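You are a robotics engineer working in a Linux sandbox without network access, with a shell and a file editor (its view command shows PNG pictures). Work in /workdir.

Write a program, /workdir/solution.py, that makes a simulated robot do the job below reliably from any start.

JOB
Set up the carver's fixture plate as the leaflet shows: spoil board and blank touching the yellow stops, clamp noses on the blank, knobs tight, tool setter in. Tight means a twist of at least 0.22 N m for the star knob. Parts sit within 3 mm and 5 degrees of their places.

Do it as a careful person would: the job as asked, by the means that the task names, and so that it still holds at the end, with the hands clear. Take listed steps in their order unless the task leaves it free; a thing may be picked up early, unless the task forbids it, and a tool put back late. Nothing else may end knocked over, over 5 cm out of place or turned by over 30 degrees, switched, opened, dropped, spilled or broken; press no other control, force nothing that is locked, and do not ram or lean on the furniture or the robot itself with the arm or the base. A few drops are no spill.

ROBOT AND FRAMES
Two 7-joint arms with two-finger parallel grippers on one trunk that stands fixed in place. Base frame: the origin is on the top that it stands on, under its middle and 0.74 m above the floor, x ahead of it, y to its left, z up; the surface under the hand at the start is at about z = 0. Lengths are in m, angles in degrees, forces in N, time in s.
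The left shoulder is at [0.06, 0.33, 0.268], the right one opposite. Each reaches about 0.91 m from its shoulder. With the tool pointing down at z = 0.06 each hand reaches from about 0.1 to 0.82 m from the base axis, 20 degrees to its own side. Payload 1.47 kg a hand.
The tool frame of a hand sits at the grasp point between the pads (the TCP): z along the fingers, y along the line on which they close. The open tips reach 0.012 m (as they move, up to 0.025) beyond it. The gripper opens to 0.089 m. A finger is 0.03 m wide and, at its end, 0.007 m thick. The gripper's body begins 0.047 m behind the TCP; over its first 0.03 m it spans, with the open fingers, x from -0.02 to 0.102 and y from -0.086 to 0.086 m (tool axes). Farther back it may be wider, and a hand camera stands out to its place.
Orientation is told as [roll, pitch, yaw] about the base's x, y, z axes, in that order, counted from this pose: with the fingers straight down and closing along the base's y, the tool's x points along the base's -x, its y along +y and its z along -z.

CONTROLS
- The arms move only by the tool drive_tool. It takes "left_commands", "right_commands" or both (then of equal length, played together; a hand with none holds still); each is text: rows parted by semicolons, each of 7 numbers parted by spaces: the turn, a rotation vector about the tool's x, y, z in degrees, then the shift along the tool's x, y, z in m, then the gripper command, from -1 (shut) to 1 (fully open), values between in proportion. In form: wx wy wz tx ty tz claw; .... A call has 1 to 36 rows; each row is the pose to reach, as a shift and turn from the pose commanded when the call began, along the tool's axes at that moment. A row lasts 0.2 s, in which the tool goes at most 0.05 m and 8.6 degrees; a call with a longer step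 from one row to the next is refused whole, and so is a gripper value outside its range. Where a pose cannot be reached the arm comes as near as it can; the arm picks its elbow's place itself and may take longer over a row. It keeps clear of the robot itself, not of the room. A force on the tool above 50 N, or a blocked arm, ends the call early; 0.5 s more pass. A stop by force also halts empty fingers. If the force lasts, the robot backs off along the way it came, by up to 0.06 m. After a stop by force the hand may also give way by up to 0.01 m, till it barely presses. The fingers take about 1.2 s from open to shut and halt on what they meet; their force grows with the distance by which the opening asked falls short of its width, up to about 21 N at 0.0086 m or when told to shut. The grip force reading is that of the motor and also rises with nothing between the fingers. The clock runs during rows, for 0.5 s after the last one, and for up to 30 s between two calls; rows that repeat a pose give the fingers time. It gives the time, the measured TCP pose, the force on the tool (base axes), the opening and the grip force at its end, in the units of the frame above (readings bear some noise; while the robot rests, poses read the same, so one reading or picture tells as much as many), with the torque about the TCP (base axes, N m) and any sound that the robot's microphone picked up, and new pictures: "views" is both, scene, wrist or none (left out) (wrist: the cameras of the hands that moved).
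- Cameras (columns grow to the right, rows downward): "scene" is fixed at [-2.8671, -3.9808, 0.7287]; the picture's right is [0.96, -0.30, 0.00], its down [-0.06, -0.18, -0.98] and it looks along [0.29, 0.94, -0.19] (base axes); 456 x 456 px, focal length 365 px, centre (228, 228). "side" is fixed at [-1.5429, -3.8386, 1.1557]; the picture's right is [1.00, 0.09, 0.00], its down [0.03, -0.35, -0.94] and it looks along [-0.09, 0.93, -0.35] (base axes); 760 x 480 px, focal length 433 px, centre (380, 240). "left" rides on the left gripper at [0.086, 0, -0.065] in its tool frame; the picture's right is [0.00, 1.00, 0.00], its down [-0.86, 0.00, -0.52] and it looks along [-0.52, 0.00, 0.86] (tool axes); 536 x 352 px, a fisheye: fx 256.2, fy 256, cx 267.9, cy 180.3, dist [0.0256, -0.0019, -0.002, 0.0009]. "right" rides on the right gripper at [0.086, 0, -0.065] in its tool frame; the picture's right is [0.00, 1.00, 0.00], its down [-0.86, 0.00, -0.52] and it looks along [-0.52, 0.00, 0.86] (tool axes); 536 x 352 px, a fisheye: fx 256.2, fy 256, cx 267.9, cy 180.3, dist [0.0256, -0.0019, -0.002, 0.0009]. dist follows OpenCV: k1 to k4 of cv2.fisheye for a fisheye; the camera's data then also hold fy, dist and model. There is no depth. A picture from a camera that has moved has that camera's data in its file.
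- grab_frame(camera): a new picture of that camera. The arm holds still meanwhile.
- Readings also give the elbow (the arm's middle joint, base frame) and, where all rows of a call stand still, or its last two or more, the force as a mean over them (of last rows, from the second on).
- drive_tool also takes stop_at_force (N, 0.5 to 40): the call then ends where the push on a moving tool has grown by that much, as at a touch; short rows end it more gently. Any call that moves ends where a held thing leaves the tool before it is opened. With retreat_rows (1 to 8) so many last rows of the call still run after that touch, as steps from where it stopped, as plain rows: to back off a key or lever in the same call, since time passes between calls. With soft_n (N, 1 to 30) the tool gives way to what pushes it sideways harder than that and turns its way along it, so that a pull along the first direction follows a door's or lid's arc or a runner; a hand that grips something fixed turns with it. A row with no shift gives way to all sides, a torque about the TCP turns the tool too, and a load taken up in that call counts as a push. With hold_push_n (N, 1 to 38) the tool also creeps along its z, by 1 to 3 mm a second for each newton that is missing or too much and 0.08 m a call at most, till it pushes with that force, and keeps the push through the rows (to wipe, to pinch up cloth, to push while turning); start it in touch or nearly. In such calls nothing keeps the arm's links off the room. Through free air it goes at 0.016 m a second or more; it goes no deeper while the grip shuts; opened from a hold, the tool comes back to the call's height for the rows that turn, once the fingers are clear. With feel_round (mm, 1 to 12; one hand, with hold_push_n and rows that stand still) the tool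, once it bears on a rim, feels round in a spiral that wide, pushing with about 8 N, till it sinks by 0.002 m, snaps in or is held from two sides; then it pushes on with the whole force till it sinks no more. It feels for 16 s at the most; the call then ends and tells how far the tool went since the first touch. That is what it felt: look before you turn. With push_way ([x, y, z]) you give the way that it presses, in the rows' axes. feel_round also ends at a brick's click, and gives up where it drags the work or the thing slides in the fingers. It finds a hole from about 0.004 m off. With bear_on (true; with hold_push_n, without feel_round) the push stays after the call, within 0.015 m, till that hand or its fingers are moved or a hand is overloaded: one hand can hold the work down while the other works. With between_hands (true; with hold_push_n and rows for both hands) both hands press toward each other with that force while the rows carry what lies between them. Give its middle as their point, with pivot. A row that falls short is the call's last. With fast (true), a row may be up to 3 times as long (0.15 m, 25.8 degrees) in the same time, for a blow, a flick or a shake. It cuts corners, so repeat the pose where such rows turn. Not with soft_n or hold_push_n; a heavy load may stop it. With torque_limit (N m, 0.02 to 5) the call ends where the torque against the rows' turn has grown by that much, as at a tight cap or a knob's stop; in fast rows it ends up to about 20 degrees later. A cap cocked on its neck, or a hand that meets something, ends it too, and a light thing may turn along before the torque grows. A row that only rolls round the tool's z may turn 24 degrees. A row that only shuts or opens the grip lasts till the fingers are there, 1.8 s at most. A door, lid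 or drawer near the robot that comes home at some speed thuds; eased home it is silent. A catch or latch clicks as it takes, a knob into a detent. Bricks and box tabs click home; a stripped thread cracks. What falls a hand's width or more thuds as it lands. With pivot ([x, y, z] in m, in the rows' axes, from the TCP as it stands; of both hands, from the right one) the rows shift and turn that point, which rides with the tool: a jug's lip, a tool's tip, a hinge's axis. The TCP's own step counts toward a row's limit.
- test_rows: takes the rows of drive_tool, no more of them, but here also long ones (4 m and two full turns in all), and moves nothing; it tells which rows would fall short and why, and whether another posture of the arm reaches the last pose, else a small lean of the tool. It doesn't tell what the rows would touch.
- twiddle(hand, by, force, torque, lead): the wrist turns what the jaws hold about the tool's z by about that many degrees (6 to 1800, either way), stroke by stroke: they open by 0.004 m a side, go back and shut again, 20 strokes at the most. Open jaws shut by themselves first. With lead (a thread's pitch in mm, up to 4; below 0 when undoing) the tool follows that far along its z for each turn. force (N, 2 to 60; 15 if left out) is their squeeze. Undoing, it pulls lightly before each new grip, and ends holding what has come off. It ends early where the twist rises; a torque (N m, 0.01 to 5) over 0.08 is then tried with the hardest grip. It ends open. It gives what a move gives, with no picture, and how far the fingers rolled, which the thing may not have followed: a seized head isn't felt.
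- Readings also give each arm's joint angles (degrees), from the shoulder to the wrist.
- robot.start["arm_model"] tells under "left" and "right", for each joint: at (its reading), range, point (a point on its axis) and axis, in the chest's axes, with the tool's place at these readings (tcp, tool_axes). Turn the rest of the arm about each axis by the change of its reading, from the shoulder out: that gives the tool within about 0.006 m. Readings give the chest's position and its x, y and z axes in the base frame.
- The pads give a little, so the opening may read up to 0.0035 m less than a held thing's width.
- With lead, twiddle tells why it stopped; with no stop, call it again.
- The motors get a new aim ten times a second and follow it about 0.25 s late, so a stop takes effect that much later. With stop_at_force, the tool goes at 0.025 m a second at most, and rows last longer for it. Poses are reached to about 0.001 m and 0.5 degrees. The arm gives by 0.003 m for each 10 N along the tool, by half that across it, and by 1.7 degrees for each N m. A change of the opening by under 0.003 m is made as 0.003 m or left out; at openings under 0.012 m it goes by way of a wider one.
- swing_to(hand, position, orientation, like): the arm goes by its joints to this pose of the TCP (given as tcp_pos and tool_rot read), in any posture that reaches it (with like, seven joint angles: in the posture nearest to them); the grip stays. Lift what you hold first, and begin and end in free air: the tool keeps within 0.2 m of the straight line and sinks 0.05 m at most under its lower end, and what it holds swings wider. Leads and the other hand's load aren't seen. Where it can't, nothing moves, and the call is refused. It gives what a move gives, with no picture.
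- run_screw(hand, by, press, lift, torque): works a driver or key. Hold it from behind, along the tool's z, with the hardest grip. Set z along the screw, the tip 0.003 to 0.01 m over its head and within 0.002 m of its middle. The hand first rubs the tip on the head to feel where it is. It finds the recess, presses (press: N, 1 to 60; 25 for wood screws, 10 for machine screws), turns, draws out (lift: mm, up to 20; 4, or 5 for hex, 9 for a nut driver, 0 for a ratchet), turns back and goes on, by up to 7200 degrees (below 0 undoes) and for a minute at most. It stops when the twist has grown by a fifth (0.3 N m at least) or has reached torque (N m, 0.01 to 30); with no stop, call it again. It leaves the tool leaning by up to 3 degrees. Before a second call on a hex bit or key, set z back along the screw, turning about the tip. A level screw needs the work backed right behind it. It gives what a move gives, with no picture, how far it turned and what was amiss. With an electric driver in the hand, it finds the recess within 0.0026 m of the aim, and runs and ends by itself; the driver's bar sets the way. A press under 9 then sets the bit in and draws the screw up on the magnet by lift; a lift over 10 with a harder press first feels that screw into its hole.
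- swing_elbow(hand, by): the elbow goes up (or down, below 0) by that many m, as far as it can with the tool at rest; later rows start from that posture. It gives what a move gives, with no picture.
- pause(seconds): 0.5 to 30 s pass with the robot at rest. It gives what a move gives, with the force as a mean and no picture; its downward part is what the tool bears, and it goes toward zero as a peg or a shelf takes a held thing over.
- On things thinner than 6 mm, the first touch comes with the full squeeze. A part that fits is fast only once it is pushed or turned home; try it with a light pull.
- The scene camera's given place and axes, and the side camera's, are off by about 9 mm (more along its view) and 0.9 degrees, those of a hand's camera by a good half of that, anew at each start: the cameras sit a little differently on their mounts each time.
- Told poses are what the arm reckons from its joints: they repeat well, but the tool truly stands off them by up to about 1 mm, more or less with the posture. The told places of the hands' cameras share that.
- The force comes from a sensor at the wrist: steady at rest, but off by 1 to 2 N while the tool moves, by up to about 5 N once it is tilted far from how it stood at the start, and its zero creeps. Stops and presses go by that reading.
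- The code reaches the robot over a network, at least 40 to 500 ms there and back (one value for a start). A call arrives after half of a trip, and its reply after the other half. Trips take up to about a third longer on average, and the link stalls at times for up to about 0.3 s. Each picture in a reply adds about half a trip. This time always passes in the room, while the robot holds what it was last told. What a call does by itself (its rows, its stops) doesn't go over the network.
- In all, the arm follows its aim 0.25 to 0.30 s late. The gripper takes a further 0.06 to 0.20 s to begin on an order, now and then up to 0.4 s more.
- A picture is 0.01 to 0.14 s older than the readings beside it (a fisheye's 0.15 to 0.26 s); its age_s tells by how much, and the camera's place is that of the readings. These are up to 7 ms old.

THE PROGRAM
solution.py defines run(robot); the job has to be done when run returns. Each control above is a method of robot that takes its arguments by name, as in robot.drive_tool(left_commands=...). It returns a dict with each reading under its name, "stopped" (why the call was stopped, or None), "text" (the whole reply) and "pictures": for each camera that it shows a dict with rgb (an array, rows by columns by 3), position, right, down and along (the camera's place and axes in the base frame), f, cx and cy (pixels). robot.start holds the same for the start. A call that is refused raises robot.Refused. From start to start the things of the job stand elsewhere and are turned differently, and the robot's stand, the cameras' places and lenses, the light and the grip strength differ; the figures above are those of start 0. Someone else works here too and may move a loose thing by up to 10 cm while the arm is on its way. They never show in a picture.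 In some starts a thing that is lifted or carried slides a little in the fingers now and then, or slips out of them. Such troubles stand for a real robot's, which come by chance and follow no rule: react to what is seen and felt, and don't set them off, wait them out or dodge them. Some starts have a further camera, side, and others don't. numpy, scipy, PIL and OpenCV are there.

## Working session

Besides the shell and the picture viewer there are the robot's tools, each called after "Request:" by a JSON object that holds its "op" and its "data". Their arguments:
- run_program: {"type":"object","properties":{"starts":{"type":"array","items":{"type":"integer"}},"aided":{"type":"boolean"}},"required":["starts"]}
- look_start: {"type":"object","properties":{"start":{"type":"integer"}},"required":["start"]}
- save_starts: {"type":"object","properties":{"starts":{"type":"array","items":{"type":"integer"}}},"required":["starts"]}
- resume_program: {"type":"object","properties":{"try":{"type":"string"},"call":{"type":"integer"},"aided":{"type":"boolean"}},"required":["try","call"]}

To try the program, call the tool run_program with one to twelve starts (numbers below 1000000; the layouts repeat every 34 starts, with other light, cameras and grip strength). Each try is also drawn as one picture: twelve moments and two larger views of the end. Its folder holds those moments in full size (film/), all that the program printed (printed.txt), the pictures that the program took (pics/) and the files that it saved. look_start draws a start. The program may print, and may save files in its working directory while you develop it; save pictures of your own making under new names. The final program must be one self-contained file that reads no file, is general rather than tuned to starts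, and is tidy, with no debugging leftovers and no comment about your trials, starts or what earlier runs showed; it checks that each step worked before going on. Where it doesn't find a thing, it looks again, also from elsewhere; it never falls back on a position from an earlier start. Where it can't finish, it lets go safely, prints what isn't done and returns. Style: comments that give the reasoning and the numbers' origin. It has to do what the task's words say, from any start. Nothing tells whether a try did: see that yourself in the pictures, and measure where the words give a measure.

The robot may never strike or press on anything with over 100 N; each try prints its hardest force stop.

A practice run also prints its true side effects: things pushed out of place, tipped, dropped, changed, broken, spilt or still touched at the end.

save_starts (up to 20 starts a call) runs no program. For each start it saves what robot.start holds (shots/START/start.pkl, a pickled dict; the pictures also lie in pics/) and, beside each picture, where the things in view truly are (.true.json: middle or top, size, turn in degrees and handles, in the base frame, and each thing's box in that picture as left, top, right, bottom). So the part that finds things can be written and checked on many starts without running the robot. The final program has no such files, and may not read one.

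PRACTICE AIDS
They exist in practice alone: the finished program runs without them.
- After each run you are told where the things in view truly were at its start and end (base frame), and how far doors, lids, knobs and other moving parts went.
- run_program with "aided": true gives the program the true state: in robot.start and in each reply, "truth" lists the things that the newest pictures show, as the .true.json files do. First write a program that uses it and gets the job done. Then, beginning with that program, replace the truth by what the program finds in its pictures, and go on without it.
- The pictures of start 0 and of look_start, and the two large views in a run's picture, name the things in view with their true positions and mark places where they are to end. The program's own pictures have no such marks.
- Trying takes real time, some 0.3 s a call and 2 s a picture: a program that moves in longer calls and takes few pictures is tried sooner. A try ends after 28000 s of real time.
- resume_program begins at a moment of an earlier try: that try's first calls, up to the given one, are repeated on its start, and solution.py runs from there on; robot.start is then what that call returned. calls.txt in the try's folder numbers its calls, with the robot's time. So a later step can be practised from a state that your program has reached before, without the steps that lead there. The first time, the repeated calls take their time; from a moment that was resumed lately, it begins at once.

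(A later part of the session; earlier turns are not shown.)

```bash
cd /workdir && cat src/e_plans.py
```

```text
# -------------------------------------------------------------------------------- planning grasps

# The tool's tilt about its closing axis. Past these limits the camera (below zero) or the
# gripper's back comes within 15 mm of the bench; they differ by 90, enough to stand a pin up.
TILTS = (-60, -45, -30, -15, 15, 30, 45, 60)
LEAST_TILT, MOST_TILT = -33, 63
PAD = np.array(list(itertools.product(np.linspace(-PAD_HALF_WIDTH, PAD_HALF_WIDTH, 33), [0],
                                      np.linspace(-0.036, 0, 37))))
# A part that is stood up stays so after a fall this short; one that is laid down may fall twice as far.
MOST_FALL = 0.011
# (tilt, roll) of a hand that pushes; rolled by 40 degrees, its body clears the bench only at the middle tilts.
LEANS = [(tilt, roll) for tilt in (0, *TILTS) for roll in (0, -20, 20, -40, 40)
         if abs(tilt - 15) <= (45 if abs(roll) < 40 else 30)]
# Under the mast's bracket or a shoulder, the hand comes in along its fingers for a last stretch this long.
SLANT = 0.06
# A push begins this far behind the part, whose place is known to about 2 mm.
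RUN_UP = 0.004

Grasp = collections.namedtuple("Grasp", "tool held width")
Way = collections.namedtuple("Way", "cost arm tool opening posture slant")


def workable(tool):
    """Whether the fingers close about level and the hand leans no more than it may."""
    tilt = np.degrees(np.arctan2(tool[2, 0], -tool[2, 2]))
    return abs(tool[2, 1]) < 0.43 and LEAST_TILT < tilt < MOST_TILT


def grasps(shape, T, tilts, cramped=False):
    """The ways to pinch a part in a pose, tilted from whichever of its own axes points down the most.

    cramped: also far from its middle or by its ends, and with the pads' leading edge only just past the point held.
    """
    pinches = [pinch for pinch in shape.pinches if cramped or (abs(pinch[2][0]) < 0.026 and pinch[1] < 0.06)]
    if shape.spin < 180 and abs(T[2, 2]) < 0.99:
        T = T @ turn(Z, np.degrees(np.arctan2(T[2, 1], T[2, 0])))
    spins = range(0, 180, shape.spin) if abs(T[2, 2]) > 0.85 else [0]
    for spin, (axis, width, point, depth), sign, tilt in itertools.product(spins, pinches, (1, -1), tilts):
        frame = T @ turn(Z, spin)
        down = min((side * other for other in (X, Y, Z) if other @ axis == 0 for side in (1, -1)),
                   key=lambda direction: frame[2, :3] @ direction)
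        across = np.cross(sign * axis, down)
        hand = pose(np.c_[across, sign * axis, down]) @ turn(Y, tilt)
        if not workable(frame @ hand):
            continue
        # The pads' lowest corner stays 1.5 mm above the floor; the point to hold lies midway across them.
        pad = apply(hand, PAD + tip_reach(width) * Z)
        lowest, room = (pad @ down).max(), apply(frame, point)[2] - shape.lowest(T) - 0.0015
        # Along a lying round part or on its ends, the pads have enough of it when they only just reach the point.
        pasts = [max(0.006, 0.35 * width)] + [0.002 * axis[2]] * bool(shape.spin < 180 and not down[2])
        leads = [(side * across, past) for side in (1, -1) if side * tilt >= 0 for past in pasts]
        for lead, past in leads if cramped else [(0 * across, 0)]:
            leading = pad[pad @ lead > (pad @ lead).max() - 0.0002]
            level = lowest - np.clip(max(depth, lowest - (leading @ down).max()), 0.0005, max(room, 0.0005))
            section = pad[abs(pad @ down - level) < 0.001]
            spot = section.mean(0)
            spot += lead * max(((section - spot) @ lead).max() - past, 0)
            hand[:3, 3] = point - spot - (level - spot @ down) * down
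            inside, body = apply(inv(hand), shape.skin)[:, None], hand_boxes(width)[8:]
            if not ((inside > body[:, 0] - 0.005) & (inside < body[:, 1] + 0.005)).all(2).any():
                yield Grasp(frame @ hand, inv(hand), width)


def edge_grasps(shape, T, roll):
    """The ways to pinch a board that leans on a long side, by a hand that leans so much less than it does.

    The pads then hold it by two opposite edges, and the tips pass 4 mm below the lower one.
    """
    for (_, _, point, _), flip, tilt in itertools.product(shape.pinches, (0, 180), (0, 20)):
        hand = turn(X, -roll * np.sign(T[2, 1])) @ tool_pose((0, 0, 0), flip)
        corners = apply(inv(hand), shape.corners - point)
        width, depth = np.ptp(corners[:, 1]), abs(corners[corners[:, 1].argmax(), 2]) + 0.004
        hand = shift(point) @ hand @ turn(Y, tilt) @ shift((depth / np.cos(np.radians(tilt)) - tip_reach(width)) * Z)
        if workable(T @ hand):
            yield Grasp(T @ hand, inv(hand), width)


def ways(arms, tools, widths, relief, slacks, load=NO_LOAD, slant=0):
    """For each tool pose, the ways in which arms can come down on it with the fingers apart.

    The cost rises as the room beside the fingers, or the slack between them and the part, shrinks.
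    """
    roomy = collections.defaultdict(dict)
    for n, (tool, width) in enumerate(zip(tools, widths)):
        options = []
        for slack in slacks:
            opening = min(round(width + 2 * slack, 4), FULL_OPENING)
            margin = min(relief.margin(apply(tool @ shift(-back * Z), hand_skin(width, opening)))
                         for back in np.arange(0, slant + 0.001, 0.015))
            if margin:
                options.append((0.0015 / margin + 0.002 / max(slack, 0.001) + 0.012 * angle(tool[:3, 2], -Z), opening))
        if options:
            roomy[min(options)[1]][n] = min(options)[0]
    found = [[] for _ in tools]
    for arm, (opening, costs) in itertools.product(arms, roomy.items()):
        for n, posture, more in zip(costs, *arm.reach([tools[n] for n in costs], opening, load, slant)):
            if np.isfinite(more):
                found[n].append(Way(costs[n] + more, arm, tools[n], opening, posture, slant))
    return found


def releases(grasp, goals):
    """(tool pose, fall) for each goal in which a grasped part can be let go.

    Where a tilted pad's corner reaches lower than the part, the part is let fall that little way.
    """
    tools = np.reshape(goals, (-1, 4, 4)) @ inv(grasp.held)
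    falls = np.maximum(0.0015 - carry(tools, hand_corners(grasp.width)[:64])[..., 2].min(1), 0)
    return [(shift(fall * Z) @ tool, fall) for goal, tool, fall in zip(goals, tools, falls)
            if workable(tool) and fall < MOST_FALL * (2 - abs(goal[2, 2]))]


def plan_delivery(arm, shape, grasp, goals, relief, square=False):
    """The best way to set a grasped part down in one of the goal poses, or None.

    square: the tool's axis has to be the part's, as for turning a knob.
    """
    if square and (angle(grasp.held[:3, 2], -Z) > 4 or norm(grasp.held[:2, 3]) > 0.0025):
        return None
    options = releases(grasp, goals)
    found = ways([arm], [tool for tool, _ in options], [grasp.width] * len(options), relief, [0.004],
                 apply(grasp.held, shape.corners))
    found = [way._replace(cost=way.cost + 100 * fall) for (_, fall), some in zip(options, found) for way in some]
    return min(found, key=lambda way: way.cost, default=None)


def plan_move(bench, part, goals, twist, square=False, anyhow=False):
    """The cheapest (way to pick, grasp) from which the part can go to one of the goals, or None.

    A plumb hand is preferred to a tilted one; anyhow: failing both, a cramped grasp will do, even one aslant
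    or by a board's edges. twist: the most by which the upper arm may be twisted.
    """
    shape, relief, deliveries = part.shape, bench.relief(without=part), {}
    plain = [(grasps(shape, part.T, tilts), 0) for tilts in ((0,), TILTS)]
    last_resorts = [(grasps(shape, part.T, (0, *TILTS), True), 0), (grasps(shape, part.T, TILTS, True), SLANT)]
    last_resorts += [(edge_grasps(shape, part.T, roll), 0) for roll in np.arange(10, part.lean, 10) if shape in BOARDS]
    for options, slant in plain + last_resorts if anyhow else plain:
        options = list(options)
        found = ways(bench.arms, [grasp.tool for grasp in options], [grasp.width for grasp in options],
                     relief, (0.008, 0.005, 0.003), slant=slant)
        picks = [(way.cost + 0.25 * (way.arm is not bench.arm) + 5 * abs(inv(grasp.held)[0, 3]), way, grasp)
                 for grasp, some in zip(options, found) for way in some if abs(way.posture[2]) < twist]
        best = (np.inf, None)
        for cost, way, grasp in sorted(picks, key=lambda pick: pick[0]):
            if cost + 0.8 > best[0]:
                break
            # Grasps that differ only by the part's symmetry are delivered alike.
            key = (way.arm, *grasp.held[:3, 2 * (shape.spin < 180):].round(4).flat)
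            if key not in deliveries:
                deliveries[key] = plan_delivery(way.arm, shape, grasp, goals, relief, square)
            if deliveries[key] is not None and cost + deliveries[key].cost < best[0]:
                best = (cost + deliveries[key].cost, (way, grasp))
        if best[1]:
            return best[1]
    return None


def attitudes(shape, T):
    """The ways to set a part down that bring it nearer to upright, best first, and then the way it lies."""
    halfway = [ON_END] if shape is CLAMP else [ON_END, inv(ON_END)]
    if shape in BOARDS:
        return [[UPRIGHT]] + [[pose(T[:3, :3])]] * bool(T[2, 2] < 0.99)
    return [[UPRIGHT]] + [halfway] * bool(T[2, 2] < 0.5) + [[pose(T[:3, :3])]] * bool(T[2, 2] < 0.9)


def bare(bench, relief, points, level=0):
    """How far points lie from everything that stands higher than a level, and from the bench's borders."""
    low = (relief.height <= 2000 * level).astype(np.uint8)
    things = cv2.distanceTransform(low, cv2.DIST_L2, 5)[relief.cells(points)] / 1000
    return np.min([things, bench.room.gap(points), ball_gap(points, bench.uprights), points[..., 0] - 0.03], 0)


def lay_bys(bench, part, turns):
    """Poses for a part on bare spots of the bench; unless upright, it is so turned that a hand can tip it further."""
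    shape, relief = part.shape, bench.relief(without=part)
    spots = np.array(list(itertools.product(np.arange(0.14, 0.62, 0.02),
                                            bench.plate[1, 3] + np.arange(-0.5, 0.51, 0.02), [0.03])))
    # The hand needs 0.05 m more room beside tall things than the part does.
    tall = np.minimum(bench.room.gap(spots), ball_gap(spots, bench.uprights))
    room = np.min([bare(bench, relief, spots), tall - 0.05, np.full(len(spots), shape.radius + 0.07)], 0)
    handy = np.max([ramp(abs(norm(spots[:, :2] - arm.chain.shoulder[:2], axis=1) - 0.42), 0.2, 0.1)
                    for arm in bench.arms], 0)
    # Not where it lies or has lain, since something made those places awkward.
    away = cdist(spots, [apply(T, shape.middle) for T in (part.T, *part.picked)]).min(1)
    scores = np.where((room > 0.04) & (handy > 0) & (away > 0.05), room + 0.05 * handy - 0.04 * away, 0)
    poses = []
    for _ in range(6):
        spot = spots[scores.argmax()]
        scores[norm(spots - spot, axis=1) < 0.12] = 0
        poses += [shape.resting(turn(Z, yaw) @ turned, spot, 0) for turned in turns for yaw in range(0, 360, 30)]
    poses = list(itertools.compress(poses, bare(bench, relief, carry(np.array(poses), shape.skin)).min(1) > 0.018))
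    onward = []
    for n, T in ((n, T) for n, T in enumerate(poses) if T[2, 2] < 0.3):
        nearer = [shape.resting(turned, (0, 0), 0) for turned in attitudes(shape, T)[int(T[2, 2] < -0.3)]]
        onward += [(n, grasp) for grasp in grasps(shape, T, (-30, 60), shape is CLAMP) if releases(grasp, nearer)]
    found = ways(bench.arms, [grasp.tool for _, grasp in onward], [grasp.width for _, grasp in onward], relief, [0.008])
    plain = {n for (n, _), some in zip(onward, found) for way in some if abs(way.posture[2]) < PLAIN_TWIST}
    return [poses[n] for n in sorted(plain)] or poses


def swept(T, move):
    return np.array([shift(share * move) @ T for share in np.linspace(0, 1, 7)])


def escapes(bench, part, others):
    """For each heading that has one, a short move that slides a part to where there is room to pinch it."""
    body = apply(part.T, part.shape.skin)
    lengthwise = unit(max(part.T[:3, 2] * (1, 1, 0), part.T[:3, 0] * (0.9, 0.9, 0), key=norm))
    for heading in range(0, 360, 15):
        for move in np.outer((0.03, 0.06, 0.09, 0.12, 0.015), apply(turn(Z, heading), lengthwise)):
            # It may graze what it lies beside, but must come no closer to anything.
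            gaps = bare(bench, others, carry(swept(np.eye(4), move), body), body[:, 2].min() + 0.002).min(1)
            if gaps[1:].min() < min(gaps[0], 0.005) or gaps[-1] < 0.002:
                continue
            then = list(grasps(part.shape, shift(move) @ part.T, (0, *TILTS)))
            if any(ways(bench.arms, [grasp.tool for grasp in then], [grasp.width for grasp in then], others, [0.008])):
                yield move
                break


def drags(part, ahead):
    """(tool pose, cost) for the shut fingertips to bear on a part's top.

    A standing pin would topple, the setter has its button on top, and a part on its side may roll away sideways.
    """
    if part.shape in (*PINS, SETTER) and part.lean < 45:
        return []
    body = apply(part.T, part.shape.skin)
    top = body[body[:, 2] > body[:, 2].max() - 0.001].mean(0)
    cost = 3 * (part.lean > 45) * norm(np.cross(ahead, part.T[:3, 2]))
    return [(tool_pose(top + tip_reach(0) * Z, yaw), cost) for yaw in range(0, 360, 15)]


def pushes(part, ahead):
    """(tool pose, cost) for the shut fingertips to stand just behind a part, 2 mm over the floor.

    A part slips past a narrow edge or one that meets it off the middle; on its side it rolls its own way.
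    """
    axes = np.array([ahead, np.cross(Z, ahead), Z])
    low, high = np.sort(apply(part.T, part.shape.skin) @ axes.T, 0)[[0, -1]]
    askew = 3 * (part.lean > 45) * abs(np.sin(np.radians(2 * angle(ahead, part.T[:3, 2]))))
    for yaw, (tilt, roll) in itertools.product(range(0, 360, 30), LEANS):
        tool = pose(axes.T) @ tool_pose((0, 0, 0), yaw, tilt) @ turn(X, roll)
        hand = apply(tool, hand_skin(0)) @ axes.T
        over = hand[:, 2] - hand[:, 2].min() + 0.002
        front, tip = hand[over < high[2] - low[2] + 0.002, 0].max(), hand[over < 0.006]
        # Fingers that hang further over the part than this would wedge it down.
        if front - tip[:, 0].max() < 0.4 * (high[2] - low[2]):
            edge = tip[tip[:, 0] > tip[:, 0].max() - 0.002, 1]
            for share in (0.5, 0.3, 0.7, 0.1, 0.9):
                spot = (low[0] - RUN_UP - front, low[1] + share * (high - low)[1] - edge.mean(),
                        low[2] + 0.002 - hand[:, 2].min())
                yield shift(spot @ axes) @ tool, askew + 15 * (share - 0.5) ** 2 + ramp(np.ptp(edge), 0.012, 0)


def hand_fits(bench, tools):
    """A quick first sieve: whether the shut hand alone stays clear of the tall things."""
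    shell = carry(tools, hand_shell(0))
    gaps = [bench.room.gap(shell) - CLOSE_AIR, ball_gap(shell, bench.uprights) - CLOSE_AIR]
    return np.min(gaps + [arm.chain.guard_gap(shell) - GUARD_AIR for arm in bench.arms], (0, 2)) > 0


def plan_slide(bench, part):
    """For a part with no room for the fingers beside it: (way, move, by its top?) to slide it into the open.

    It is dragged by its top if the hand can stand plumb over it, or else pushed from behind.
    """
    others = bench.relief(without=part)
    moves = list(escapes(bench, part, others))
    for contacts, run_up in ((drags, 0), (pushes, RUN_UP)):
        options = [(cost + 15 * norm(move), tool, move + run_up * unit(move))
                   for move in moves for tool, cost in contacts(part, unit(move))]
        options.sort(key=lambda option: option[0])
        for first in range(0, len(options), 500):
            batch = options[first:first + 500]
            batch = list(itertools.compress(batch, hand_fits(bench, np.array([tool for _, tool, _ in batch]))))
            found = ways(bench.arms, [tool for _, tool, _ in batch], [0] * len(batch), others, [0])
            starts = [(cost + way.cost, way, move) for (cost, _, move), some in zip(batch, found) for way in some]
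            for _, way, move in sorted(starts, key=lambda start: start[0]):
                path = swept(way.tool, move)
                if hand_fits(bench, path).all() and all(ways([way.arm], path, [0] * len(path), others, [0])):
                    return way, move, contacts is drags
    return None
```

```bash
cd /workdir && cat src/f_job.py
```

```text
# ------------------------------------------------------------------------------- handling a part

# A push that counts as a touch: the force reading is off by up to 2 N while the tool moves.
TOUCH = 4.5
# At rest the reading is steady, and this push will do: both boards slide under 1.5 N.
SNUG = 2
# A push that counts as running into something on a way that should be free.
BUMP = 8
# Near a touch each row goes 1 mm: a stop acts 0.25 s late and the arm gives 0.3 mm for each N.
CREEP = 0.001
# How far a part may be off the planned grip, along and about the tool's axes: just gripped, it
# still stands at the height at which it was seen; once lifted it can slide any way along the pads.
GRIPPED = np.array([0.003, 0.0003, 0.0002, 0.005, 0.01, 0.005])
FIRM = np.array([0.0002, 0.0003, 0.0002, 0.005, 0.005, 0.005])
SLIDING = np.array([0.001, 0.0003, 0.004, 0.005, 0.1, 0.005])


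class Handler:
    """Picks parts up, carries them and sets them down, with whichever arm the plan names.

    part is the one being worked on. Grasps are planned as if a knob were round; spun is the turn
    about its axis from that to where its lobes really are.
    """

    def __init__(self, bench):
        self.bench = bench
        self.part = self.grasp = self.spun = None

    @property
    def arm(self):
        return self.bench.arm

    @property
    def holding(self):
        return self.part is not None and self.part.held is not None

    def descend(self, tool, above, slant=0):
        """Come down to a little above a tool pose, ready to stop at anything in the way."""
        arm, target = self.arm, shift(above * Z) @ tool
        bend = target @ shift(-slant * Z)
        over = shift(max(arm.T[2, 3] - bend[2, 3], 0) * Z) @ bend
        if not arm.can_drive([over, bend, tool, bend, over]):
            raise Trouble("the arm cannot come down there")
        arm.slant = slant
        rows = line(arm.T, over, 0.01) + line(over, bend, 0.005) + line(bend, target, 0.005) * bool(slant)
        if arm.drive(rows, stop_at_force=BUMP):
            raise Trouble("the hand met something on its way down")
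        if norm((arm.T - target)[:3, 3]) > 0.003:
            raise Trouble("the arm fell short on its way down")

    def lower(self, tool, above, below):
        """Creep down through a tool pose until something is felt; tells how far above it that was."""
        self.arm.move(shift(-below * Z) @ tool, CREEP, shift(above * Z) @ tool, stop_at_force=TOUCH)
        return self.arm.T[2, 3] - tool[2, 3]

    def hold(self, held):
        self.part.held, self.part.T = held, self.arm.T @ held
        self.grasp = self.grasp._replace(held=held)
        self.arm.load = apply(held, self.part.shape.corners)

    def in_hand(self, view, held, leeway, searches=(6, 4, 3, 3)):
        """The held part's pose in the tool frame as a view has it, and the misfit.

        Any change of colour counts as an edge: the hand's shadow and the glare alter the part's own.
        """
        T, misfit = fit(self.part.shape, view.tool @ held @ self.spun, [view], leeway, view.tool[:3, :3], searches, ANY)
        return inv(view.tool) @ T @ inv(self.spun), misfit

    def pick(self, part, way, grasp):
        arm, self.part, self.grasp, self.spun = self.arm, part, grasp, inv(way.tool @ grasp.held) @ part.T
        self.descend(way.tool, 0.008, way.slant)
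        part.views = []
        arm.move(way.tool, 2 * CREEP, shift(0.008 * Z) @ way.tool, stop_at_force=BUMP)
        if arm.T[2, 3] > way.tool[2, 3] + 0.0025:
            raise Trouble("the fingers met something beside it")
        # The pads centre the part between them; along them it stays where it was.
        expected = shift((inv(arm.T) @ way.tool)[:3, 3] * (1, 0, 1)) @ grasp.held
        arm.set_opening(0)
        # The pads give by up to 3.5 mm, and a knob is 3 mm wider over two opposite lobes.
        if not -0.0045 < arm.opening - grasp.width < 0.0035:
            raise Trouble("the fingers did not close on it")
        view = self.bench.showing(part, arm.T @ expected, arm.picture())
        # A pose well off the expected one has to suit the edges clearly better.
        fits = [self.in_hand(view, shift(x * X) @ expected, GRIPPED) for x in (0, -0.012, -0.006, 0.006, 0.012)]
        held, misfit = min(fits, key=lambda result: result[1] + CLEARLY * (norm((result[0] - expected)[:3, 3]) > 0.004))
        seen, coloured = view.agreement(part.shape, arm.T @ held)
        dev("grip", part.shape.name, arm.side, "tilt", round(angle(way.tool[:3, 2], -Z)), "open", arm.opening, "at", part.middle, "fit", (held - expected)[:3, 3] * 1000, misfit, seen, coloured, "q", np.degrees(arm.q).round().astype(int).tolist())
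        dev("   way up", misfit, self.in_hand(view, expected @ CLAMP.reversed, GRIPPED)[1] - misfit, part.T[2, :3], TRUE(part)) if part.shape is CLAMP else None
        # Rolled over onto its back a clamp looks much the same; only this picture is close enough to tell.
        if part.shape is CLAMP and self.in_hand(view, expected @ CLAMP.reversed, GRIPPED)[1] < misfit - CLEARLY / 3:
            part.T = part.T @ CLAMP.reversed
            raise Trouble("it lies the other way up")
        # In deep shade between the fingers, little of the part's colour is left.
        if seen < 0.2:
            held = expected
        elif coloured < 0.15 or (misfit > 0.7 and seen > 0.6) or norm((held - expected)[:3, 3]) > 0.005:
            raise Trouble("it does not sit in the fingers as planned")
        part.picked.append(part.T)
        # The sighting before the grip and the one in it are about equally good.
        self.hold(blend(expected, held, 0.5 * (misfit < 0.5)))
        if arm.move(shift(LIFT_OFF * Z) @ arm.T, 0.005, stop_at_force=2 * BUMP):
            self.let_go()
        if not self.holding or arm.rise():
            raise Trouble("it did not come up with the hand")

    def has_slid(self):
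        """Take up a new pose in the fingers if it suits the newest picture clearly better."""
        if self.arm.opening < self.grasp.width - 0.006:
            raise Trouble("it has slipped out of the fingers")
        view = self.arm.view()
        as_before = self.in_hand(view, self.part.held, FIRM, (3, 3))[1]
        starts = [shift([x, 0, z]) @ self.part.held for x, z in ((0, 0), (0, 0.003), (0, 0.006), (0, 0.01), (0.003, 0))]
        held, misfit = min((self.in_hand(view, start, SLIDING) for start in starts), key=lambda result: result[1])
        dev("in hand", (held - self.part.held)[:3, 3] * 1000, np.degrees(rotation_between(self.part.held, held))[1], as_before, misfit, "SLID" * int(misfit < as_before - 0.12))
        if misfit > as_before - CLEARLY:
            return False
        self.hold(held)
        return True

    def carry(self, goals, square=False):
        """Bring the held part over the handiest goal; returns that goal and the view from there."""
        for _ in range(3):
            way = plan_delivery(self.arm, self.part.shape, self.grasp, goals,
                                self.bench.relief(without=self.part), square)
            if way is None:
                raise Trouble("there is no room to set it down as it is held")
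            goal = way.tool @ self.part.held
            self.bench.send(self.arm, way.posture)
            view = self.bench.look()
            if not self.has_slid():
                return goal, view
        raise Trouble("it keeps sliding in the fingers")

    def let_go(self, slack=0.004):
        part = self.part
        part.T = self.arm.T @ part.held
        self.arm.set_opening(self.grasp.width + 2 * slack)
        part.held, self.arm.load, part.views = None, NO_LOAD, []

    def leave(self):
        if self.arm.rise():
            raise Trouble("the hand caught on something as it rose")

    def lay_by(self):
        """Set the held part down on a bare spot, as nearly upright as the grip allows.

        If it has turned in the fingers, it may have to come down askew or just as it hangs.
        """
        arm, part, bench = self.arm, self.part, self.bench
        self.leave()
        askew = [[turn(inv(part.held)[:3, 1], a) for a in (lean, -lean)] for lean in (5, 15, 30)]
        upright, *others = attitudes(part.shape, part.picked[-1])
        for turns in (upright, askew[0], *others, *askew[1:], [TOOL_DOWN @ part.held]):
            goals = lay_bys(bench, part, turns)
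            if plan_delivery(arm, part.shape, self.grasp, goals, bench.relief(without=part)):
                break
        tool = self.carry(goals)[0] @ inv(part.held)
        self.descend(tool, 0.006)
        self.lower(tool, 0.006, 0.006)
        self.let_go(0.006)
        self.leave()
        bench.digest(bench.look(), part)

    def slide(self, part, way, move, by_top):
        """Slide a part along with the shut fingertips, pressing on its top or pushing it from behind."""
        arm = way.arm
        self.bench.send(arm, way.posture, 0)
        self.descend(way.tool, 0.004 * by_top)
        part.views = []
        if not by_top:
            arm.move(shift(move) @ arm.T, 0.003, stop_at_force=BUMP)
            part.T = shift((arm.T - way.tool)[:3, 3] * (1, 1, 0) - RUN_UP * unit(move)) @ part.T
            # The tips may have got under its side.
            arm.move(shift(-0.01 * unit(move)) @ arm.T)
        elif self.lower(way.tool, 0.004, 0.004) > -0.0035:
            # The pressure needs a second to build up.
            arm.drive([arm.T] * 5 + line(arm.T, shift(move) @ arm.T, 0.004), hold_push_n=TOUCH)
            part.T = shift(move) @ part.T
        self.leave()

    def recover(self):
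        """After a mishap: put down what is still held, get clear, and look at what lies below."""
        arm, part = self.arm, self.part
        if self.holding and arm.opening > self.grasp.width - 0.006:
            return self.lay_by()
        if self.holding:
            self.bench.parts.remove(part)
            part.held, arm.load = None, NO_LOAD
        if arm.opening > arm.aim + 0.003:
            arm.set_opening(arm.opening + 0.008)
        self.leave()
        arm.set_opening(max(arm.aim, 0.04))
        self.bench.digest(self.bench.look(), part)


# --------------------------------------------------------------------------------------- the job

Step = collections.namedtuple("Step", "shape place")
# The leaflet's steps in their order, each part with its pose in the plate's frame.
STEPS = ([Step(STOP, shift([*xy, -SPIGOT])) for xy in STOP_HOLES]
         + [Step(SPOIL, turn(Z, 90)), Step(BLANK, shift(SPOIL.height * Z) @ turn(Z, 90))]
         + [Step(POST, shift([*xy, -SPIGOT])) for xy in POST_HOLES]
         + [Step(CLAMP, shift([*xy, STACK]) @ turn(Z, 180 * (xy[0] > 0)) @ shift(-CLAMP_HOLE)) for xy in STUDS]
         + [Step(KNOB, shift([*xy, STACK + CLAMP.height])) for xy in STUDS]
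         + [Step(SETTER, shift([*POCKET, -POCKET_DEPTH]))])
# How far above its place a part first meets the rim of its hole or the tip of its stud.
ENTRY = {**SUNK, CLAMP: STUD_HEIGHT - STACK, KNOB: STUD_HEIGHT - STACK - CLAMP.height}
# Offsets to try where a part does not go in: rings no further apart than the fits are loose.
SEARCH = [r * turn(Z, a)[:3, 0]
          for r, spacing in ((0, 360), (0.0012, 60), (0.0024, 36)) for a in range(0, 360, spacing)]
# The studs' pitch in mm, and a twist with a good margin over the 0.22 N m that counts as tight.
PITCH, TIGHT = 1.25, 0.3


class Job(Handler):
    def __init__(self, robot):
        super().__init__(Bench(robot))
        self.fitted = [None] * len(STEPS)

    def open_steps(self):
        return [n for n, part in enumerate(self.fitted) if part is None or part.place is None]

    def work(self):
        """Do the first open step until none is left; a step opens again if its part is disturbed."""
        self.bench.get_bearings()
        self.bench.survey()
        tries, upset = collections.Counter(), False
        while self.open_steps():
            n = self.open_steps()[0]
            tries[n] += 1
            if tries[n] > 20:
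                raise Trouble(f"the {STEPS[n].shape.name} could not be put in its place")
            try:
                if upset:
                    self.recover()
                    upset = False
                self.attempt(n, tries[n] % 3 == 0)
                for arm in self.bench.arms if n not in self.open_steps() else ():
                    arm.shunned.clear()
            except Trouble as trouble:
                print(f"{STEPS[n].shape.name}: {trouble}.")
                # Whatever the cause, another posture is worth trying next.
                self.arm.shunned.append(self.arm.tried)
                upset = True

    def attempt(self, n, afresh):
        """A board that lies nearly in its place is only pushed home, unless that has failed twice."""
        step = STEPS[n]
        for part in self.bench.loose(step.shape) if step.shape in BOARDS and not afresh else ():
            off = cdist(apply(part.T, step.shape.corners), apply(self.bench.plate @ step.place, step.shape.corners))
            if off.min(1).max() < 0.012:
                self.part = part
                return self.finish(n)
        return self.seat(n) if self.fetch(step) else self.lay_by()

    def goals(self, step):
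        spin = ROUND if step.shape is KNOB else step.shape.spin
        # A board is set down 3 mm short of the stops and then pushed up to them.
        place = shift(-0.003 * (X + Y) * (step.shape in BOARDS)) @ step.place
        return [self.bench.plate @ place @ turn(Z, a) for a in range(0, 360, spin)]

    def choose(self, step):
        """The next move as (part, way, grasp, whether it ends in the step's place).

        A part that cannot go there in one move is first stood on a bare spot; one that cannot
        be picked at all has its neighbours cleared away.
        """
        bench = self.bench
        footprint = apply(bench.plate @ step.place, step.shape.corners)
        parts = sorted(bench.loose(step.shape),
                       key=lambda part: (not bench.on_plate(part.middle), part is not self.part,
                                         part.lean > 30, part.misfit > 0.4))
        if not parts:
            raise Trouble("none is to be seen")
        intruders = [part for part in bench.movable()
                     if beyond(footprint, apply(part.T, part.shape.skin)).min() < 0.004]
        gaps = {part: beyond(np.vstack(part.bodies), apply(parts[0].T, step.shape.skin)).min()
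                for part in bench.movable() if part not in parts}
        neighbours = sorted((part for part in gaps if gaps[part] < 0.06), key=gaps.get)
        for twist, in_the_way in ((PLAIN_TWIST, []), (np.inf, neighbours)):
            for part in parts:
                if not bench.lying_on(part) and not set(intruders) - {part}:
                    flat = step.shape in BOARDS and part.lean < 10
                    plan = plan_move(bench, part, self.goals(step), twist, square=step.shape is KNOB, anyhow=flat)
                    if plan:
                        return part, *plan, True
            for part in [*intruders, *bench.lying_on(parts[0]), *parts, *in_the_way]:
                for turns in attitudes(part.shape, part.T):
                    plan = (not bench.lying_on(part)
                            and plan_move(bench, part, lay_bys(bench, part, turns), twist, anyhow=True))
                    if plan:
                        return part, *plan, False
        self.part = parts[0]
        plan = self.part.certain and plan_slide(bench, self.part)
        if plan:
            dev("slide", self.part.middle, plan[1], plan[2], plan[0].arm.side, plan[0].tool[:3, 2], np.degrees(plan[0].posture).round().tolist())
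            self.slide(self.part, *plan)
        bench.inspect(self.part)
        raise Trouble("it had to be slid into the open" if plan else "no hand can get at it")

    def fetch(self, step):
        """Pick up the part that has to move next; tells whether it can go straight to its place."""
        bench = self.bench
        if not bench.loose(step.shape):
            bench.survey([step.shape], [] if self.part is None else [self.part.middle])
        looked_at, inspected = None, []
        for _ in range(8):
            self.part, way, grasp, direct = self.choose(step)
            # Someone may move things while the arm is on its way, so the last look is from close by.
            to_go = way.tool @ shift(-way.slant * Z) - self.arm.T
            ready = looked_at is self.part and way.arm is self.arm and norm(to_go[:2, 3]) < 0.03
            bench.send(way.arm, way.posture, way.opening)
            if ready:
                self.pick(self.part, way, grasp)
                return direct
            bench.digest(bench.look(), self.part)
            if self.part in bench.parts and not self.part.certain and self.part not in inspected:
                bench.inspect(self.part)
                inspected.append(self.part)
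            if self.part not in bench.parts:
                raise Trouble("it is no longer where it was")
            looked_at = self.part
        raise Trouble("it does not stay in one place")

    def seat(self, n):
        bench, part, step = self.bench, self.part, STEPS[n]
        goal, view = self.carry(self.goals(step), part.shape is KNOB)
        plate = plate_seen_from(view, bench.plate, goal[:3, 3])
        dev("plate", (plate - bench.plate)[:3, 3] * 1000)
        tool = plate @ inv(bench.plate) @ goal @ inv(part.held)
        if part.shape in BOARDS:
            self.lay_board(tool)
        elif part.shape is KNOB:
            self.screw_down(tool)
        else:
            self.insert(tool, ENTRY[part.shape])
        self.leave()
        self.finish(n)

    def finish(self, n):
        part, place = self.part, STEPS[n].place
        if part.shape in BOARDS:
            self.push_home(part, place)
        self.fitted[n], part.place, part.T = part, place, self.bench.plate @ place
        self.check(part)

    def insert(self, tool, entry):
        """Feel a pin or the setter into its hole, or a clamp over its stud."""
        self.descend(tool, entry + 0.004)
        for offset in SEARCH:
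            aim = shift(offset) @ tool
            height = self.lower(aim, entry + 0.002, 0.003)
            dev("insert", offset * 1000, (self.arm.T - tool)[:3, 3] * 1000, self.arm.force)
            if height < entry / 2:
                return self.let_go()
            self.arm.move(shift((entry + 0.003) * Z) @ aim)
        raise Trouble("it does not go in")

    def lay_board(self, tool):
        self.descend(tool, 0.005)
        height = self.lower(tool, 0.005, 0.004)
        dev("board", (self.arm.T - tool)[:3, 3] * 1000)
        if height > 0.003:
            raise Trouble("it does not come down flat")
        self.let_go()

    def push_home(self, board, place):
        """Push lengthwise, then across with the fingers apart to square the board, until a look shows it home.

        Only the very last push is firm: a board that slides along a stop under load may jump off it.
        """
        for allowed in (PLAY, 1.5 * PLAY, 2 * PLAY):
            self.push_boards(Y, 0)
            self.push_boards(X, 0.03, firmly=board.shape is BLANK)
            board.T = self.bench.plate @ place
            gap, lean = self.bench.against_stops(board, self.fitted[:len(STOP_HOLES)])
            dev("against", gap * 1000, lean)
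            if lean > 3.5:
                raise Trouble("it leans a stop over")
            if gap < allowed:
                return
        raise Trouble("it does not stay against the stops")

    def push_boards(self, direction, opening, firmly=False):
        """Push the boards up to the stops with the fingers' edges; firmly: until the stops push back.

        The stops sit loose in their holes, and a blank that stands 1 mm proud of the spoil board
        leans them over by 6 degrees. So the edges span both boards, with the tips a little ahead.
        """
        bench = self.bench
        home = apply(STEPS[3].place, SPOIL.corners) @ direction
        now = [apply(inv(bench.plate) @ part.T, part.shape.corners) @ direction for part in bench.parts
               if part.shape in BOARDS and bench.on_plate(part.middle)]
        gap = home.min() - np.min([home, *now]) + 0.006
        edge = (bench.plate @ shift((home.min() + PLAY / 2 - gap) * direction + 0.006 * Z)
                @ turn(np.cross(direction, Z), 3))
        spot = tip_reach(opening) * Z - FINGER_WIDTH / 2 * direction
        tools = [edge @ tool_pose(spot, angle(X, direction) + flip) for flip in (0, 180)]
        options = itertools.chain(*ways(bench.arms, tools, [opening] * 2, bench.relief(), [0]))
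        way = min(options, key=lambda way: way.cost + (way.arm is not self.arm), default=None)
        if way is None:
            raise Trouble("there is no room to push it up to the stops")
        arm, along = way.arm, bench.plate[:3, :3] @ direction
        bench.send(arm, way.posture, way.opening)
        self.descend(way.tool, 0)
        idle = arm.feel(0 * along)

        def short():
            return gap + (way.tool - arm.T)[:3, 3] @ along

        arm.move(shift(short() * along) @ arm.T, CREEP, stop_at_force=TOUCH)
        # A stop by force comes late, at some 10 N, so the rest is felt in small steps.
        met = False
        for _ in range(15):
            if not met and (firmly or short() > PLAY / 2):
                met = (idle - arm.feel(0.3 * CREEP * along)) @ along > SNUG
        home = short() < 2 * PLAY and (met or not firmly)
        dev("push", direction, short() * 1000, gap * 1000, met)
        arm.move(shift(-0.006 * along) @ arm.T)
        self.leave()
        if not home:
            raise Trouble("it does not meet the stops")

    def screw_down(self, tool):
        arm, entry = self.arm, ENTRY[KNOB]
        self.descend(tool, entry + 0.004)
        height = self.lower(tool, entry + 0.004, 0.003 - entry)
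        dev("knob on stud", (arm.T - tool)[:3, 3] * 1000, arm.force)
        if abs(height - entry) > 0.0025:
            raise Trouble("it does not meet the stud's tip")
        rolled, travel = 0, 360e3 * entry / PITCH
        while rolled < 1.5 * travel:
            stopped = arm.call("twiddle", hand=arm.side, by=900, lead=PITCH, torque=TIGHT)
            rolled += arm.reply["fingers rolled"]
            dev("twiddle", (arm.T - tool)[:3, 3] * 1000, rolled, stopped, np.degrees(arm.q).round().astype(int).tolist())
            # One rise of the twist may be a jolt; it counts when a fresh grip meets it again at once.
            if stopped and arm.reply["fingers rolled"] < 15:
                break
        self.let_go()
        if "torque asked" not in (stopped or ""):
            raise Trouble("it does not get tight")
        if rolled < 0.85 * travel:
            raise Trouble("it got tight before it was down on the clamp")

    def check(self, newest):
        """Look over the fitted parts; one that two views show astray counts as loose again.

        The newest needs more views that show it right than astray; for the others one will do.
        """
        bench = self.bench
        if self.arm.aim < 0.04:
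            self.arm.set_opening(0.04)
        views = [bench.look()]
        # A knob that has got tight on its stud can be nowhere else.
        for part in [part for part in self.fitted
                     if part is not None and part.place is not None and part.shape is not KNOB]:
            verdicts = collections.Counter()
            for looks in range(5):
                if looks:
                    views.append(bench.look_at(part.middle, 0.2, unlike=views[-2:]))
                astray, T = bench.astray(part, views[-1])
                verdicts[astray] += 1
                if verdicts[True] == 2:
                    print(f"The {part.shape.name} is not in its place.")
                    part.place, part.T = None, T
                    break
                cleared = verdicts[False] > verdicts[True] if part is newest else verdicts[False] or not verdicts[True]
                if cleared:
                    break
        bench.digest(views[-1])

    def stand_down(self):
        """Put down what is still held, take both hands clear, and tell what is left undone."""
        for action in [self.recover] * 2 * bool(self.open_steps()) + [arm.retire for arm in self.bench.arms]:
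            try:
                action()
            except Trouble as trouble:
                print(f"While standing down: {trouble}.")
        undone = [STEPS[n].shape.name for n in self.open_steps()]
        print("Not done: " + ", ".join(undone) + "." if undone else "The fixture is set up.")


def run(robot):
    job = Job(robot)
    try:
        job.work()
    except Trouble as trouble:
        print(f"Giving up: {trouble}.")
    job.stand_down()
```

```bash
cd /workdir && cat x_dropb.py; cat lib.py; cat pv.py; cat t48.py; cat t98.py; cat t99.py; ls runs | grep 055
```

```text
DICE = np.random.default_rng()
DROPPED = collections.Counter()
del STEPS[5:]
_seat = Job.seat
def seat(self, n):
    part = self.part
    if part.shape in BOARDS and DROPPED[part.shape] < 3:
        DROPPED[part.shape] += 1
        self.carry(self.goals(STEPS[n]))
        arm = self.arm
        far = DICE.random() < 0.4
        move = [DICE.normal(0, .02), DICE.uniform(.08, .2), 0] if far else [DICE.normal(0, .012), DICE.uniform(-.02, .06), 0]
        T = shift(move) @ arm.T @ turn(Z, DICE.uniform(-70, 70) if far else DICE.normal(0, 15))
        rows = line(arm.T, T, 0.03)
        if arm.can_drive(rows): arm.drive(rows)
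        arm.set_opening(FULL_OPENING)
        arm.set_opening(0)
        print('TEST DROP', part.shape.name)
        raise Trouble('test drop')
    _seat(self, n)
Job.seat = seat
_pick = Handler.pick
def pick(self, part, way, grasp):
    dev('   to pick', part.shape.name, 'roll', round(np.degrees(np.arcsin(grasp.held[1, 2]))), 'width', grasp.width, TRUE(part))
    _pick(self, part, way, grasp)
Handler.pick = pick
import glob,pickle,time,sys,os
SRC=os.environ.get('SRC','/workdir/src')
exec(compile('\n'.join(open(f).read() for f in sorted(glob.glob(SRC+'/[a-z]_*.py'))),'/tmp/all.py','exec'))
open('/tmp/all.py','w').write('\n'.join(open(f).read() for f in sorted(glob.glob(SRC+'/[a-z]_*.py'))))
np.set_printoptions(precision=4,suppress=True,linewidth=170)
def load(run):
    log=pickle.load(open(glob.glob(f'/workdir/runs/{run}/log.pkl')[0],'rb'))
    for _,_,r in log:
        if isinstance(r,dict):
            for p in r['pictures'].values(): p['rgb']=cv2.imdecode(np.frombuffer(p['rgb'],np.uint8),1)
    return log
class Fake:
    """kinematic stand-in: moves as told, no pictures"""
    class Refused(Exception):pass
    def __init__(s,start): s.start=start
NAMES={'yellow stop':STOP,'red heel post':POST,'blue strap clamp':CLAMP,'spoil board':SPOIL,'thick carving blank':BLANK,'green tool setter':SETTER,'star knob':KNOB,'drilled post block':BLOCK}
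def bench_of(log):
    """Bench calibrated from a log's first pictures; returns it and the index after calibration"""
    b=Bench(Fake(log[0][2]));b.overviews=[a.view() for a in b.arms];b.plate=find_plate(b.overviews)
    pics=[(i,next(iter(r['pictures']))) for i,(n,kw,r) in enumerate(log) if i and isinstance(r,dict) and r['pictures']]
    while b.plate is None:
        b.overviews.append(view_at(b,log,pics.pop(0)[0]));b.plate=find_plate(b.overviews[-1:])
    b.measure_room();b.rms=[]
    for k in range(2):
        vs=[view_at(b,log,pics.pop(0)[0]) for _ in range(4)];a=b.arm
        a.mount,a.plate,e=calibrate(vs,b.plate);b.set_plate(a.plate);b.rms.append(e)
        for v in b.overviews+vs:
            if v.side==a.side:v.set_mount(a.mount)
        b.overviews+=vs
    b.measure_room()
    return b,[i for i,_ in pics]
def view_at(b,log,i):
    r=log[i][2];a=[a for a in b.arms if a.side in r['pictures']][0]
    for x in b.arms:x.read(r)
    b.arm=a;a.picture=a.view
    if a.plate is not None:b.set_plate(a.plate)
    return b.look()
def truth_of(log,upto=None):
    T={}
    for _,_,r in log[:upto]:
        if isinstance(r,dict):
            for t in r.get('truth',[]):T[t['name'],tuple(t['centre'])]=t
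    return list(T.values())
def draw(v,parts,sc=2,dim=True):
    im=v.rgb[...,::-1].copy()
    if dim: im[~v.clear]=im[~v.clear]//2
    im=cv2.resize(im,None,fx=sc,fy=sc,interpolation=cv2.INTER_CUBIC)
    for p in parts:
        _,uv,_=v.outline(p.shape,p.T)
        for u in uv[::2]:cv2.circle(im,tuple(np.round((u+.5)*sc-.5).astype(int)),0,(255,0,255),-1)
    return np.ascontiguousarray(im[::-1,::-1])
def sheet(path,ims,cols):
    h=max(i.shape[0] for i in ims);w=max(i.shape[1] for i in ims)
    ims=[np.pad(i,((0,h-i.shape[0]),(0,w-i.shape[1]),(0,0))) for i in ims]
    while len(ims)%cols: ims.append(ims[0]*0)
    cv2.imwrite(path,np.vstack([np.hstack(ims[i:i+cols]) for i in range(0,len(ims),cols)]))
def compare(p,T):
    c=[t for t in T if NAMES.get(t['name']) is p.shape]
    if not c:return f'{p.shape.name:14s} {p.middle} no truth'
    t=min(c,key=lambda t:norm(p.middle-t['centre']))
    per={CLAMP:360,KNOB:60,SPOIL:180,BLANK:180,BLOCK:180}.get(p.shape)
    dy=((np.degrees(np.arctan2(p.T[1,0],p.T[0,0]))-t['yaw']-90*(p.shape is CLAMP)+per/2)%per-per/2) if per else 0
    return f"{p.shape.name:14s} {p.middle[:2].round(3)} err {np.round((p.middle-t['centre'])*1000,1)} dyaw {dy:.1f} lean {p.lean:.0f}/{t['tilt']} misfit {p.misfit:.2f} range {p.range:.2f} n{len(p.views)}"
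def crop(v,shape,T,size=300,label='',mask=False):
    c=v.project(apply(T,shape.middle));r=max(np.abs(v.project(apply(T,shape.corners))-c).max()*1.25,14);sc=size/2/r
    M=np.array([[-sc,0,size/2+sc*c[0]],[0,-sc,size/2+sc*c[1]]])
    src=v.rgb[...,::-1] if not mask else cv2.cvtColor((v.mask(shape)*255).astype(np.uint8),cv2.COLOR_GRAY2BGR)
    im=cv2.warpAffine(np.ascontiguousarray(src),M,(size,size),flags=cv2.INTER_CUBIC)
    if not mask: im=np.clip(im*(200/max(np.percentile(im,90),60)),0,255).astype(np.uint8)
    _,uv,n=v.outline(shape,T)
    if len(uv):
        o,f=v.edges(shape,uv,n,3)
        for u in uv:cv2.circle(im,tuple(np.round(M@[*u,1]).astype(int)),1,(255,0,255),-1)
        for u in (uv+n*o[:,None])[f]:cv2.circle(im,tuple(np.round(M@[*u,1]).astype(int)),1,(0,255,0),-1)
    cv2.putText(im,label,(2,12),0,.42,(0,0,0),3);cv2.putText(im,label,(2,12),0,.42,(255,255,255),1)
    return im
def dev(*a):print(*a)
def true_bench(s):
    import cam
    d=cam.start(s);b=Bench(Fake(d));T=cam.truth(s)
    b.overviews=[a.view() for a in b.arms];b.plate=find_plate(b.overviews)
    if b.plate is None:b.plate=shift([{9:.3326,19:.28}[s],{9:.098,19:.1}[s],.018])
    b.plate=shift([.3326 if b.plate[0,3]>.31 else .28,round(b.plate[1,3]*20)/20,.018])
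    b.measure_room();b.room.left=b.plate[1,3]+.6
    for t in T:
        if t['name']=='leaflet':b.room.leaflet=shift([*t['centre'][:2],0])@turn(Z,t['yaw']+90)@shift([-.0965,0,0])
    if not any(t['name']=='drilled post block' for t in T):T.append(dict(name='drilled post block',centre=[b.plate[0,3]+.12,b.plate[1,3]+.273,.01],yaw=90,tilt=0))
    for t in T:
        sh=NAMES.get(t['name'])
        if sh is None:continue
        p=Part.__new__(Part);p.shape=sh;p.held=p.place=None;p.misfit=0;p.views=[];p.picked=[]
        p.T=sh.resting(turn(Z,t['yaw']+90*(sh is CLAMP))@turn(Y,t['tilt']),t['centre'],0);b.parts.append(p)
    for a in b.arms:a.q=REST
    return b
def saved_bench(run):
    """Bench as surveyed in a run"""
    log=pickle.load(open(f'/workdir/runs/{run}/log.pkl','rb'));st=log[0][2]
    for p in st['pictures'].values(): p['rgb']=cv2.imdecode(np.frombuffer(p['rgb'],np.uint8),1)
    d=pickle.load(open(f'/workdir/runs/{run}/bench.pkl','rb'));b=Bench(Fake(st));b.plate=d['plate'];vars(b.room).update(d['room'])
    for nm,T,m in d['parts']:
        p=Part.__new__(Part);p.shape=[s for s in SHAPES if s.name==nm][0];p.held=p.place=None;p.misfit=m;p.views=[];p.picked=[];p.T=T;b.parts.append(p)
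    for a in b.arms:a.q=REST
    return b
def TRUE(p):return ''
# python3 pv.py run i j k ... -> v/p.png of wrist pictures at or before those calls (rotated 180)
from lib import *
log=load(sys.argv[1]);ims=[]
for i in map(int,sys.argv[2:]):
    while not (isinstance(log[i][2],dict) and log[i][2]['pictures']):i-=1
    p=next(iter(log[i][2]['pictures'].values()));im=np.ascontiguousarray(p['rgb'][::-1,::-1,::-1])
    cv2.putText(im,str(i),(4,16),0,.6,(0,255,255),2);ims.append(im)
sheet('v/p.png',ims,min(3,len(ims)) if len(ims)!=4 else 2)
# replay a run's calls through the present program: python3 t48.py run upto ; stops at first divergence or at call upto
from lib import *
import lib
class Stop(Exception):pass
class Replay:
    class Refused(Exception):pass
    def __init__(s,log,upto):s.log=log;s.i=0;s.start=log[0][2];s.upto=upto
    def __getattr__(s,name):
        def f(**kw):
            s.i+=1
            if s.i>=min(s.upto,len(s.log)):raise Stop(f'end at {s.i}')
            n,k,r=s.log[s.i]
            if n!=name or set(k)!=set(kw):raise Stop(f'diverged at {s.i}: {name} {list(kw)} vs {n} {list(k)}')
            if isinstance(r,str):raise s.Refused(r)
            return r
        return f
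def replay(run,upto,quiet=True):
    log=load(run);r=Replay(log,upto);j=Job(r)
    if quiet:lib.dev=lambda *a:None
    try:j.work()
    except Stop as e:print(e)
    except Trouble as e:print('gave up',e)
    return j,log
if __name__=='__main__':
    j,log=replay(sys.argv[1],int(sys.argv[2]))
    b=j.bench
    for p in b.parts:print(p.shape.name,p.middle,round(p.lean),'yaw %.0f'%np.degrees(np.arctan2(p.T[1,0],p.T[0,0])),round(p.misfit,2),'fitted'*(p.place is not None))
    for a in b.arms:print(np.degrees(a.tried).round(),[np.degrees(q).round() for q in a.shunned])
# landings of parts that slip out on their way: python3 t98.py first last steps(comma) -> cases/drop_*.pkl
from dry import *
import mujoco
from t96 import put
BENCHES={}
def base(s):
    if s not in BENCHES:
        b=true_bench(s);BENCHES[s]=(b.plate,dict(vars(b.room)),[(p.shape.name,p.T,None) for p in b.parts])
    return BENCHES[s]
BY={s.name:s for s in SHAPES}
def settle(plate,room,parts,speed=None,moving=None,t=1.5):
    assets,bodies=[],[]
    def geom(c):
        assets.append(f'<mesh name="m{len(assets)}" vertex="{" ".join(map(str,np.ravel(c).round(5)))}"/>')
        return f'<geom type="mesh" mesh="m{len(assets)-1}"/>'
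    def at(T):return f'pos="{" ".join(map(str,T[:3,3]))}" quat="{" ".join(map(str,np.roll(Rotation.from_matrix(T[:3,:3]).as_quat(),1)))}"'
    bodies.append(f'<body {at(plate)}><geom type="box" size=".11 .145 .009" pos="0 0 -.009"/>'+''.join(geom(c) for c in STUD_BODIES)+'</body>')
    bodies.append(f'<body {at(room["leaflet"])}>{geom(LEAFLET_BODY)}</body>')
    free=[]
    for k,(name,T,place) in enumerate(parts):
        sh=BY[name];cs=list(sh.pieces)+[c for c,_ in sh.marks if np.ptp(c[:,2])>0]
        g=f'<geom type="box" size="{" ".join(map(str,np.ptp(cs[0],axis=0)/2))}" pos="0 0 {sh.height/2}"/>' if sh in WOODS else ''.join(map(geom,cs))
        bodies.append(f'<body name="b{k}" {at(T)}>'+'<freejoint/>'*(place is None)+g+'</body>')
        if place is None:free.append(k)
    m=mujoco.MjModel.from_xml_string(f'''<mujoco><option timestep=".001" cone="elliptic"/><default><geom condim="6" friction=".5 .002 .0003" solref=".004 1" density="800"/></default>
    <asset>{"".join(assets)}</asset><worldbody><geom type="plane" size="2 2 1"/><geom type="plane" size="2 2 1" pos="0 {room["left"]+.005} 0" zaxis="0 -1 0"/>
    <geom type="plane" size="2 2 1" pos="{room["front"]+.005} 0 0" zaxis="-1 0 0"/>{"".join(bodies)}</worldbody></mujoco>''')
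    d=mujoco.MjData(m)
    if moving is not None:d.qvel[6*free.index(moving):][:6]=speed
    mujoco.mj_step(m,d,int(t*1000))
    return [(n,pose(d.body(f'b{k}').xmat.reshape(3,3).copy(),d.body(f'b{k}').xpos.copy()) if place is None else T,place) for k,(n,T,place) in enumerate(parts)]
def case(seed,steps):
    rng=np.random.default_rng(seed);s=seed%34;plate,room,parts=base(s);parts=list(parts);n=int(rng.choice(steps))
    for st in STEPS[:n]:
        ks=[k for k,p in enumerate(parts) if p[0]==st.shape.name and p[2] is None]
        if ks:parts.pop(ks[0])
        parts.append((st.shape.name,plate@st.place,st.place))
    st=STEPS[n];ks=[k for k,p in enumerate(parts) if p[0]==st.shape.name and p[2] is None]
    if not ks:return None
    k=ks[0];T0=st.shape.resting(turn(Z,np.degrees(np.arctan2(parts[k][1][1,1],parts[k][1][0,1]))-90),parts[k][1][:3,3],0);goal=plate@st.place
    if st.shape in BOARDS and rng.random()<.5:goal=goal@turn(Z,180)
    f=rng.uniform(.1,1.1);T=blend(T0,goal,min(f,1));T[2,3]=HOVER+rng.uniform(0,.04)*(f<1);T[:2,3]+=rng.normal(0,.015,2)*(f<1)
    T=T@turn(Y,rng.normal(0,8))
    speed=np.r_[unit((goal-T0)[:3,3]*(1,1,0))*rng.uniform(0,.25)*(f<1),rng.normal(0,.7,3)]
    parts[k]=(st.shape.name,T,None)
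    return dict(seed=seed,layout=s,n=n,k=k,plate=plate,room=room,parts=settle(plate,room,parts,speed,k))
if __name__=='__main__':
    steps=list(map(int,sys.argv[3].split(',')))
    cs=[c for seed in range(int(sys.argv[1]),int(sys.argv[2])) if (c:=case(seed,steps))]
    pickle.dump(cs,open(f'cases/{sys.argv[4]}.pkl','wb'))
    print(len(cs),np.histogram([angle(c['parts'][c['k']][1][:3,2],Z) for c in cs],[0,3,10,20,30,45,70,110,135,150,170,181])[0])
# can the planner deal with the landings? python3 t99.py name [seeds]
from t98 import *
import cam
STARTS={}
def job_of(c):
    if c['layout'] not in STARTS:STARTS[c['layout']]=cam.start(c['layout'])
    b=Bench(Fake(STARTS[c['layout']]));b.plate=c['plate'];vars(b.room).update(c['room'])
    for a in b.arms:a.swing(REST)
    j=Job.__new__(Job);j.bench=b;j.grasp=None;j.fitted=[None]*len(STEPS)
    ps=[put(b,BY[n],T,pl) for n,T,pl in c['parts']];j.part=p=ps[c['k']]
    sh=p.shape
    if sh in BOARDS and p.T[2,2]<0:p.T=p.T@sh.reversed
    # only the fallen one counts
    for q in b.loose(sh):
        if q is not p:q.shape=copy.copy(sh)
    return j,p
class Slid(Exception):pass
def _slide(s,*a):raise Slid(a)
if __name__=='__main__':
    Handler.slide=_slide
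    cs=pickle.load(open(f'cases/{sys.argv[1]}.pkl','rb'));tally=collections.Counter()
    for c in cs:
        if sys.argv[2:] and str(c['seed']) not in sys.argv[2:]:continue
        j,p=job_of(c);t0=time.time()
        try:
            q,way,g,direct=j.choose(STEPS[c['n']]);r='direct' if direct else 'other' if q is not p else 'lay by'
        except Slid as e:r='slide'
        except Trouble as e:r='STUCK'
        tally[p.shape.name,r]+=1
        if r in('STUCK','slide') or sys.argv[2:]:print(r,('roll %.0f hand %.0f w %.3f'%(np.degrees(np.arcsin(g.held[1,2])),np.degrees(np.arcsin(way.tool[2,1])),g.width)) if r=='lay by' else '',c['seed'],p.shape.name,'at',apply(inv(c['plate']),p.middle).round(3),'x',p.T[:3,0].round(2),'y',p.T[:3,1].round(2),'lean %.0f'%p.lean,'%.0fs'%(time.time()-t0),flush=True)
    print(sorted(tally.items()))
055_start11
055_start15
055_start17
055_start2
055_start3
055_start5
```

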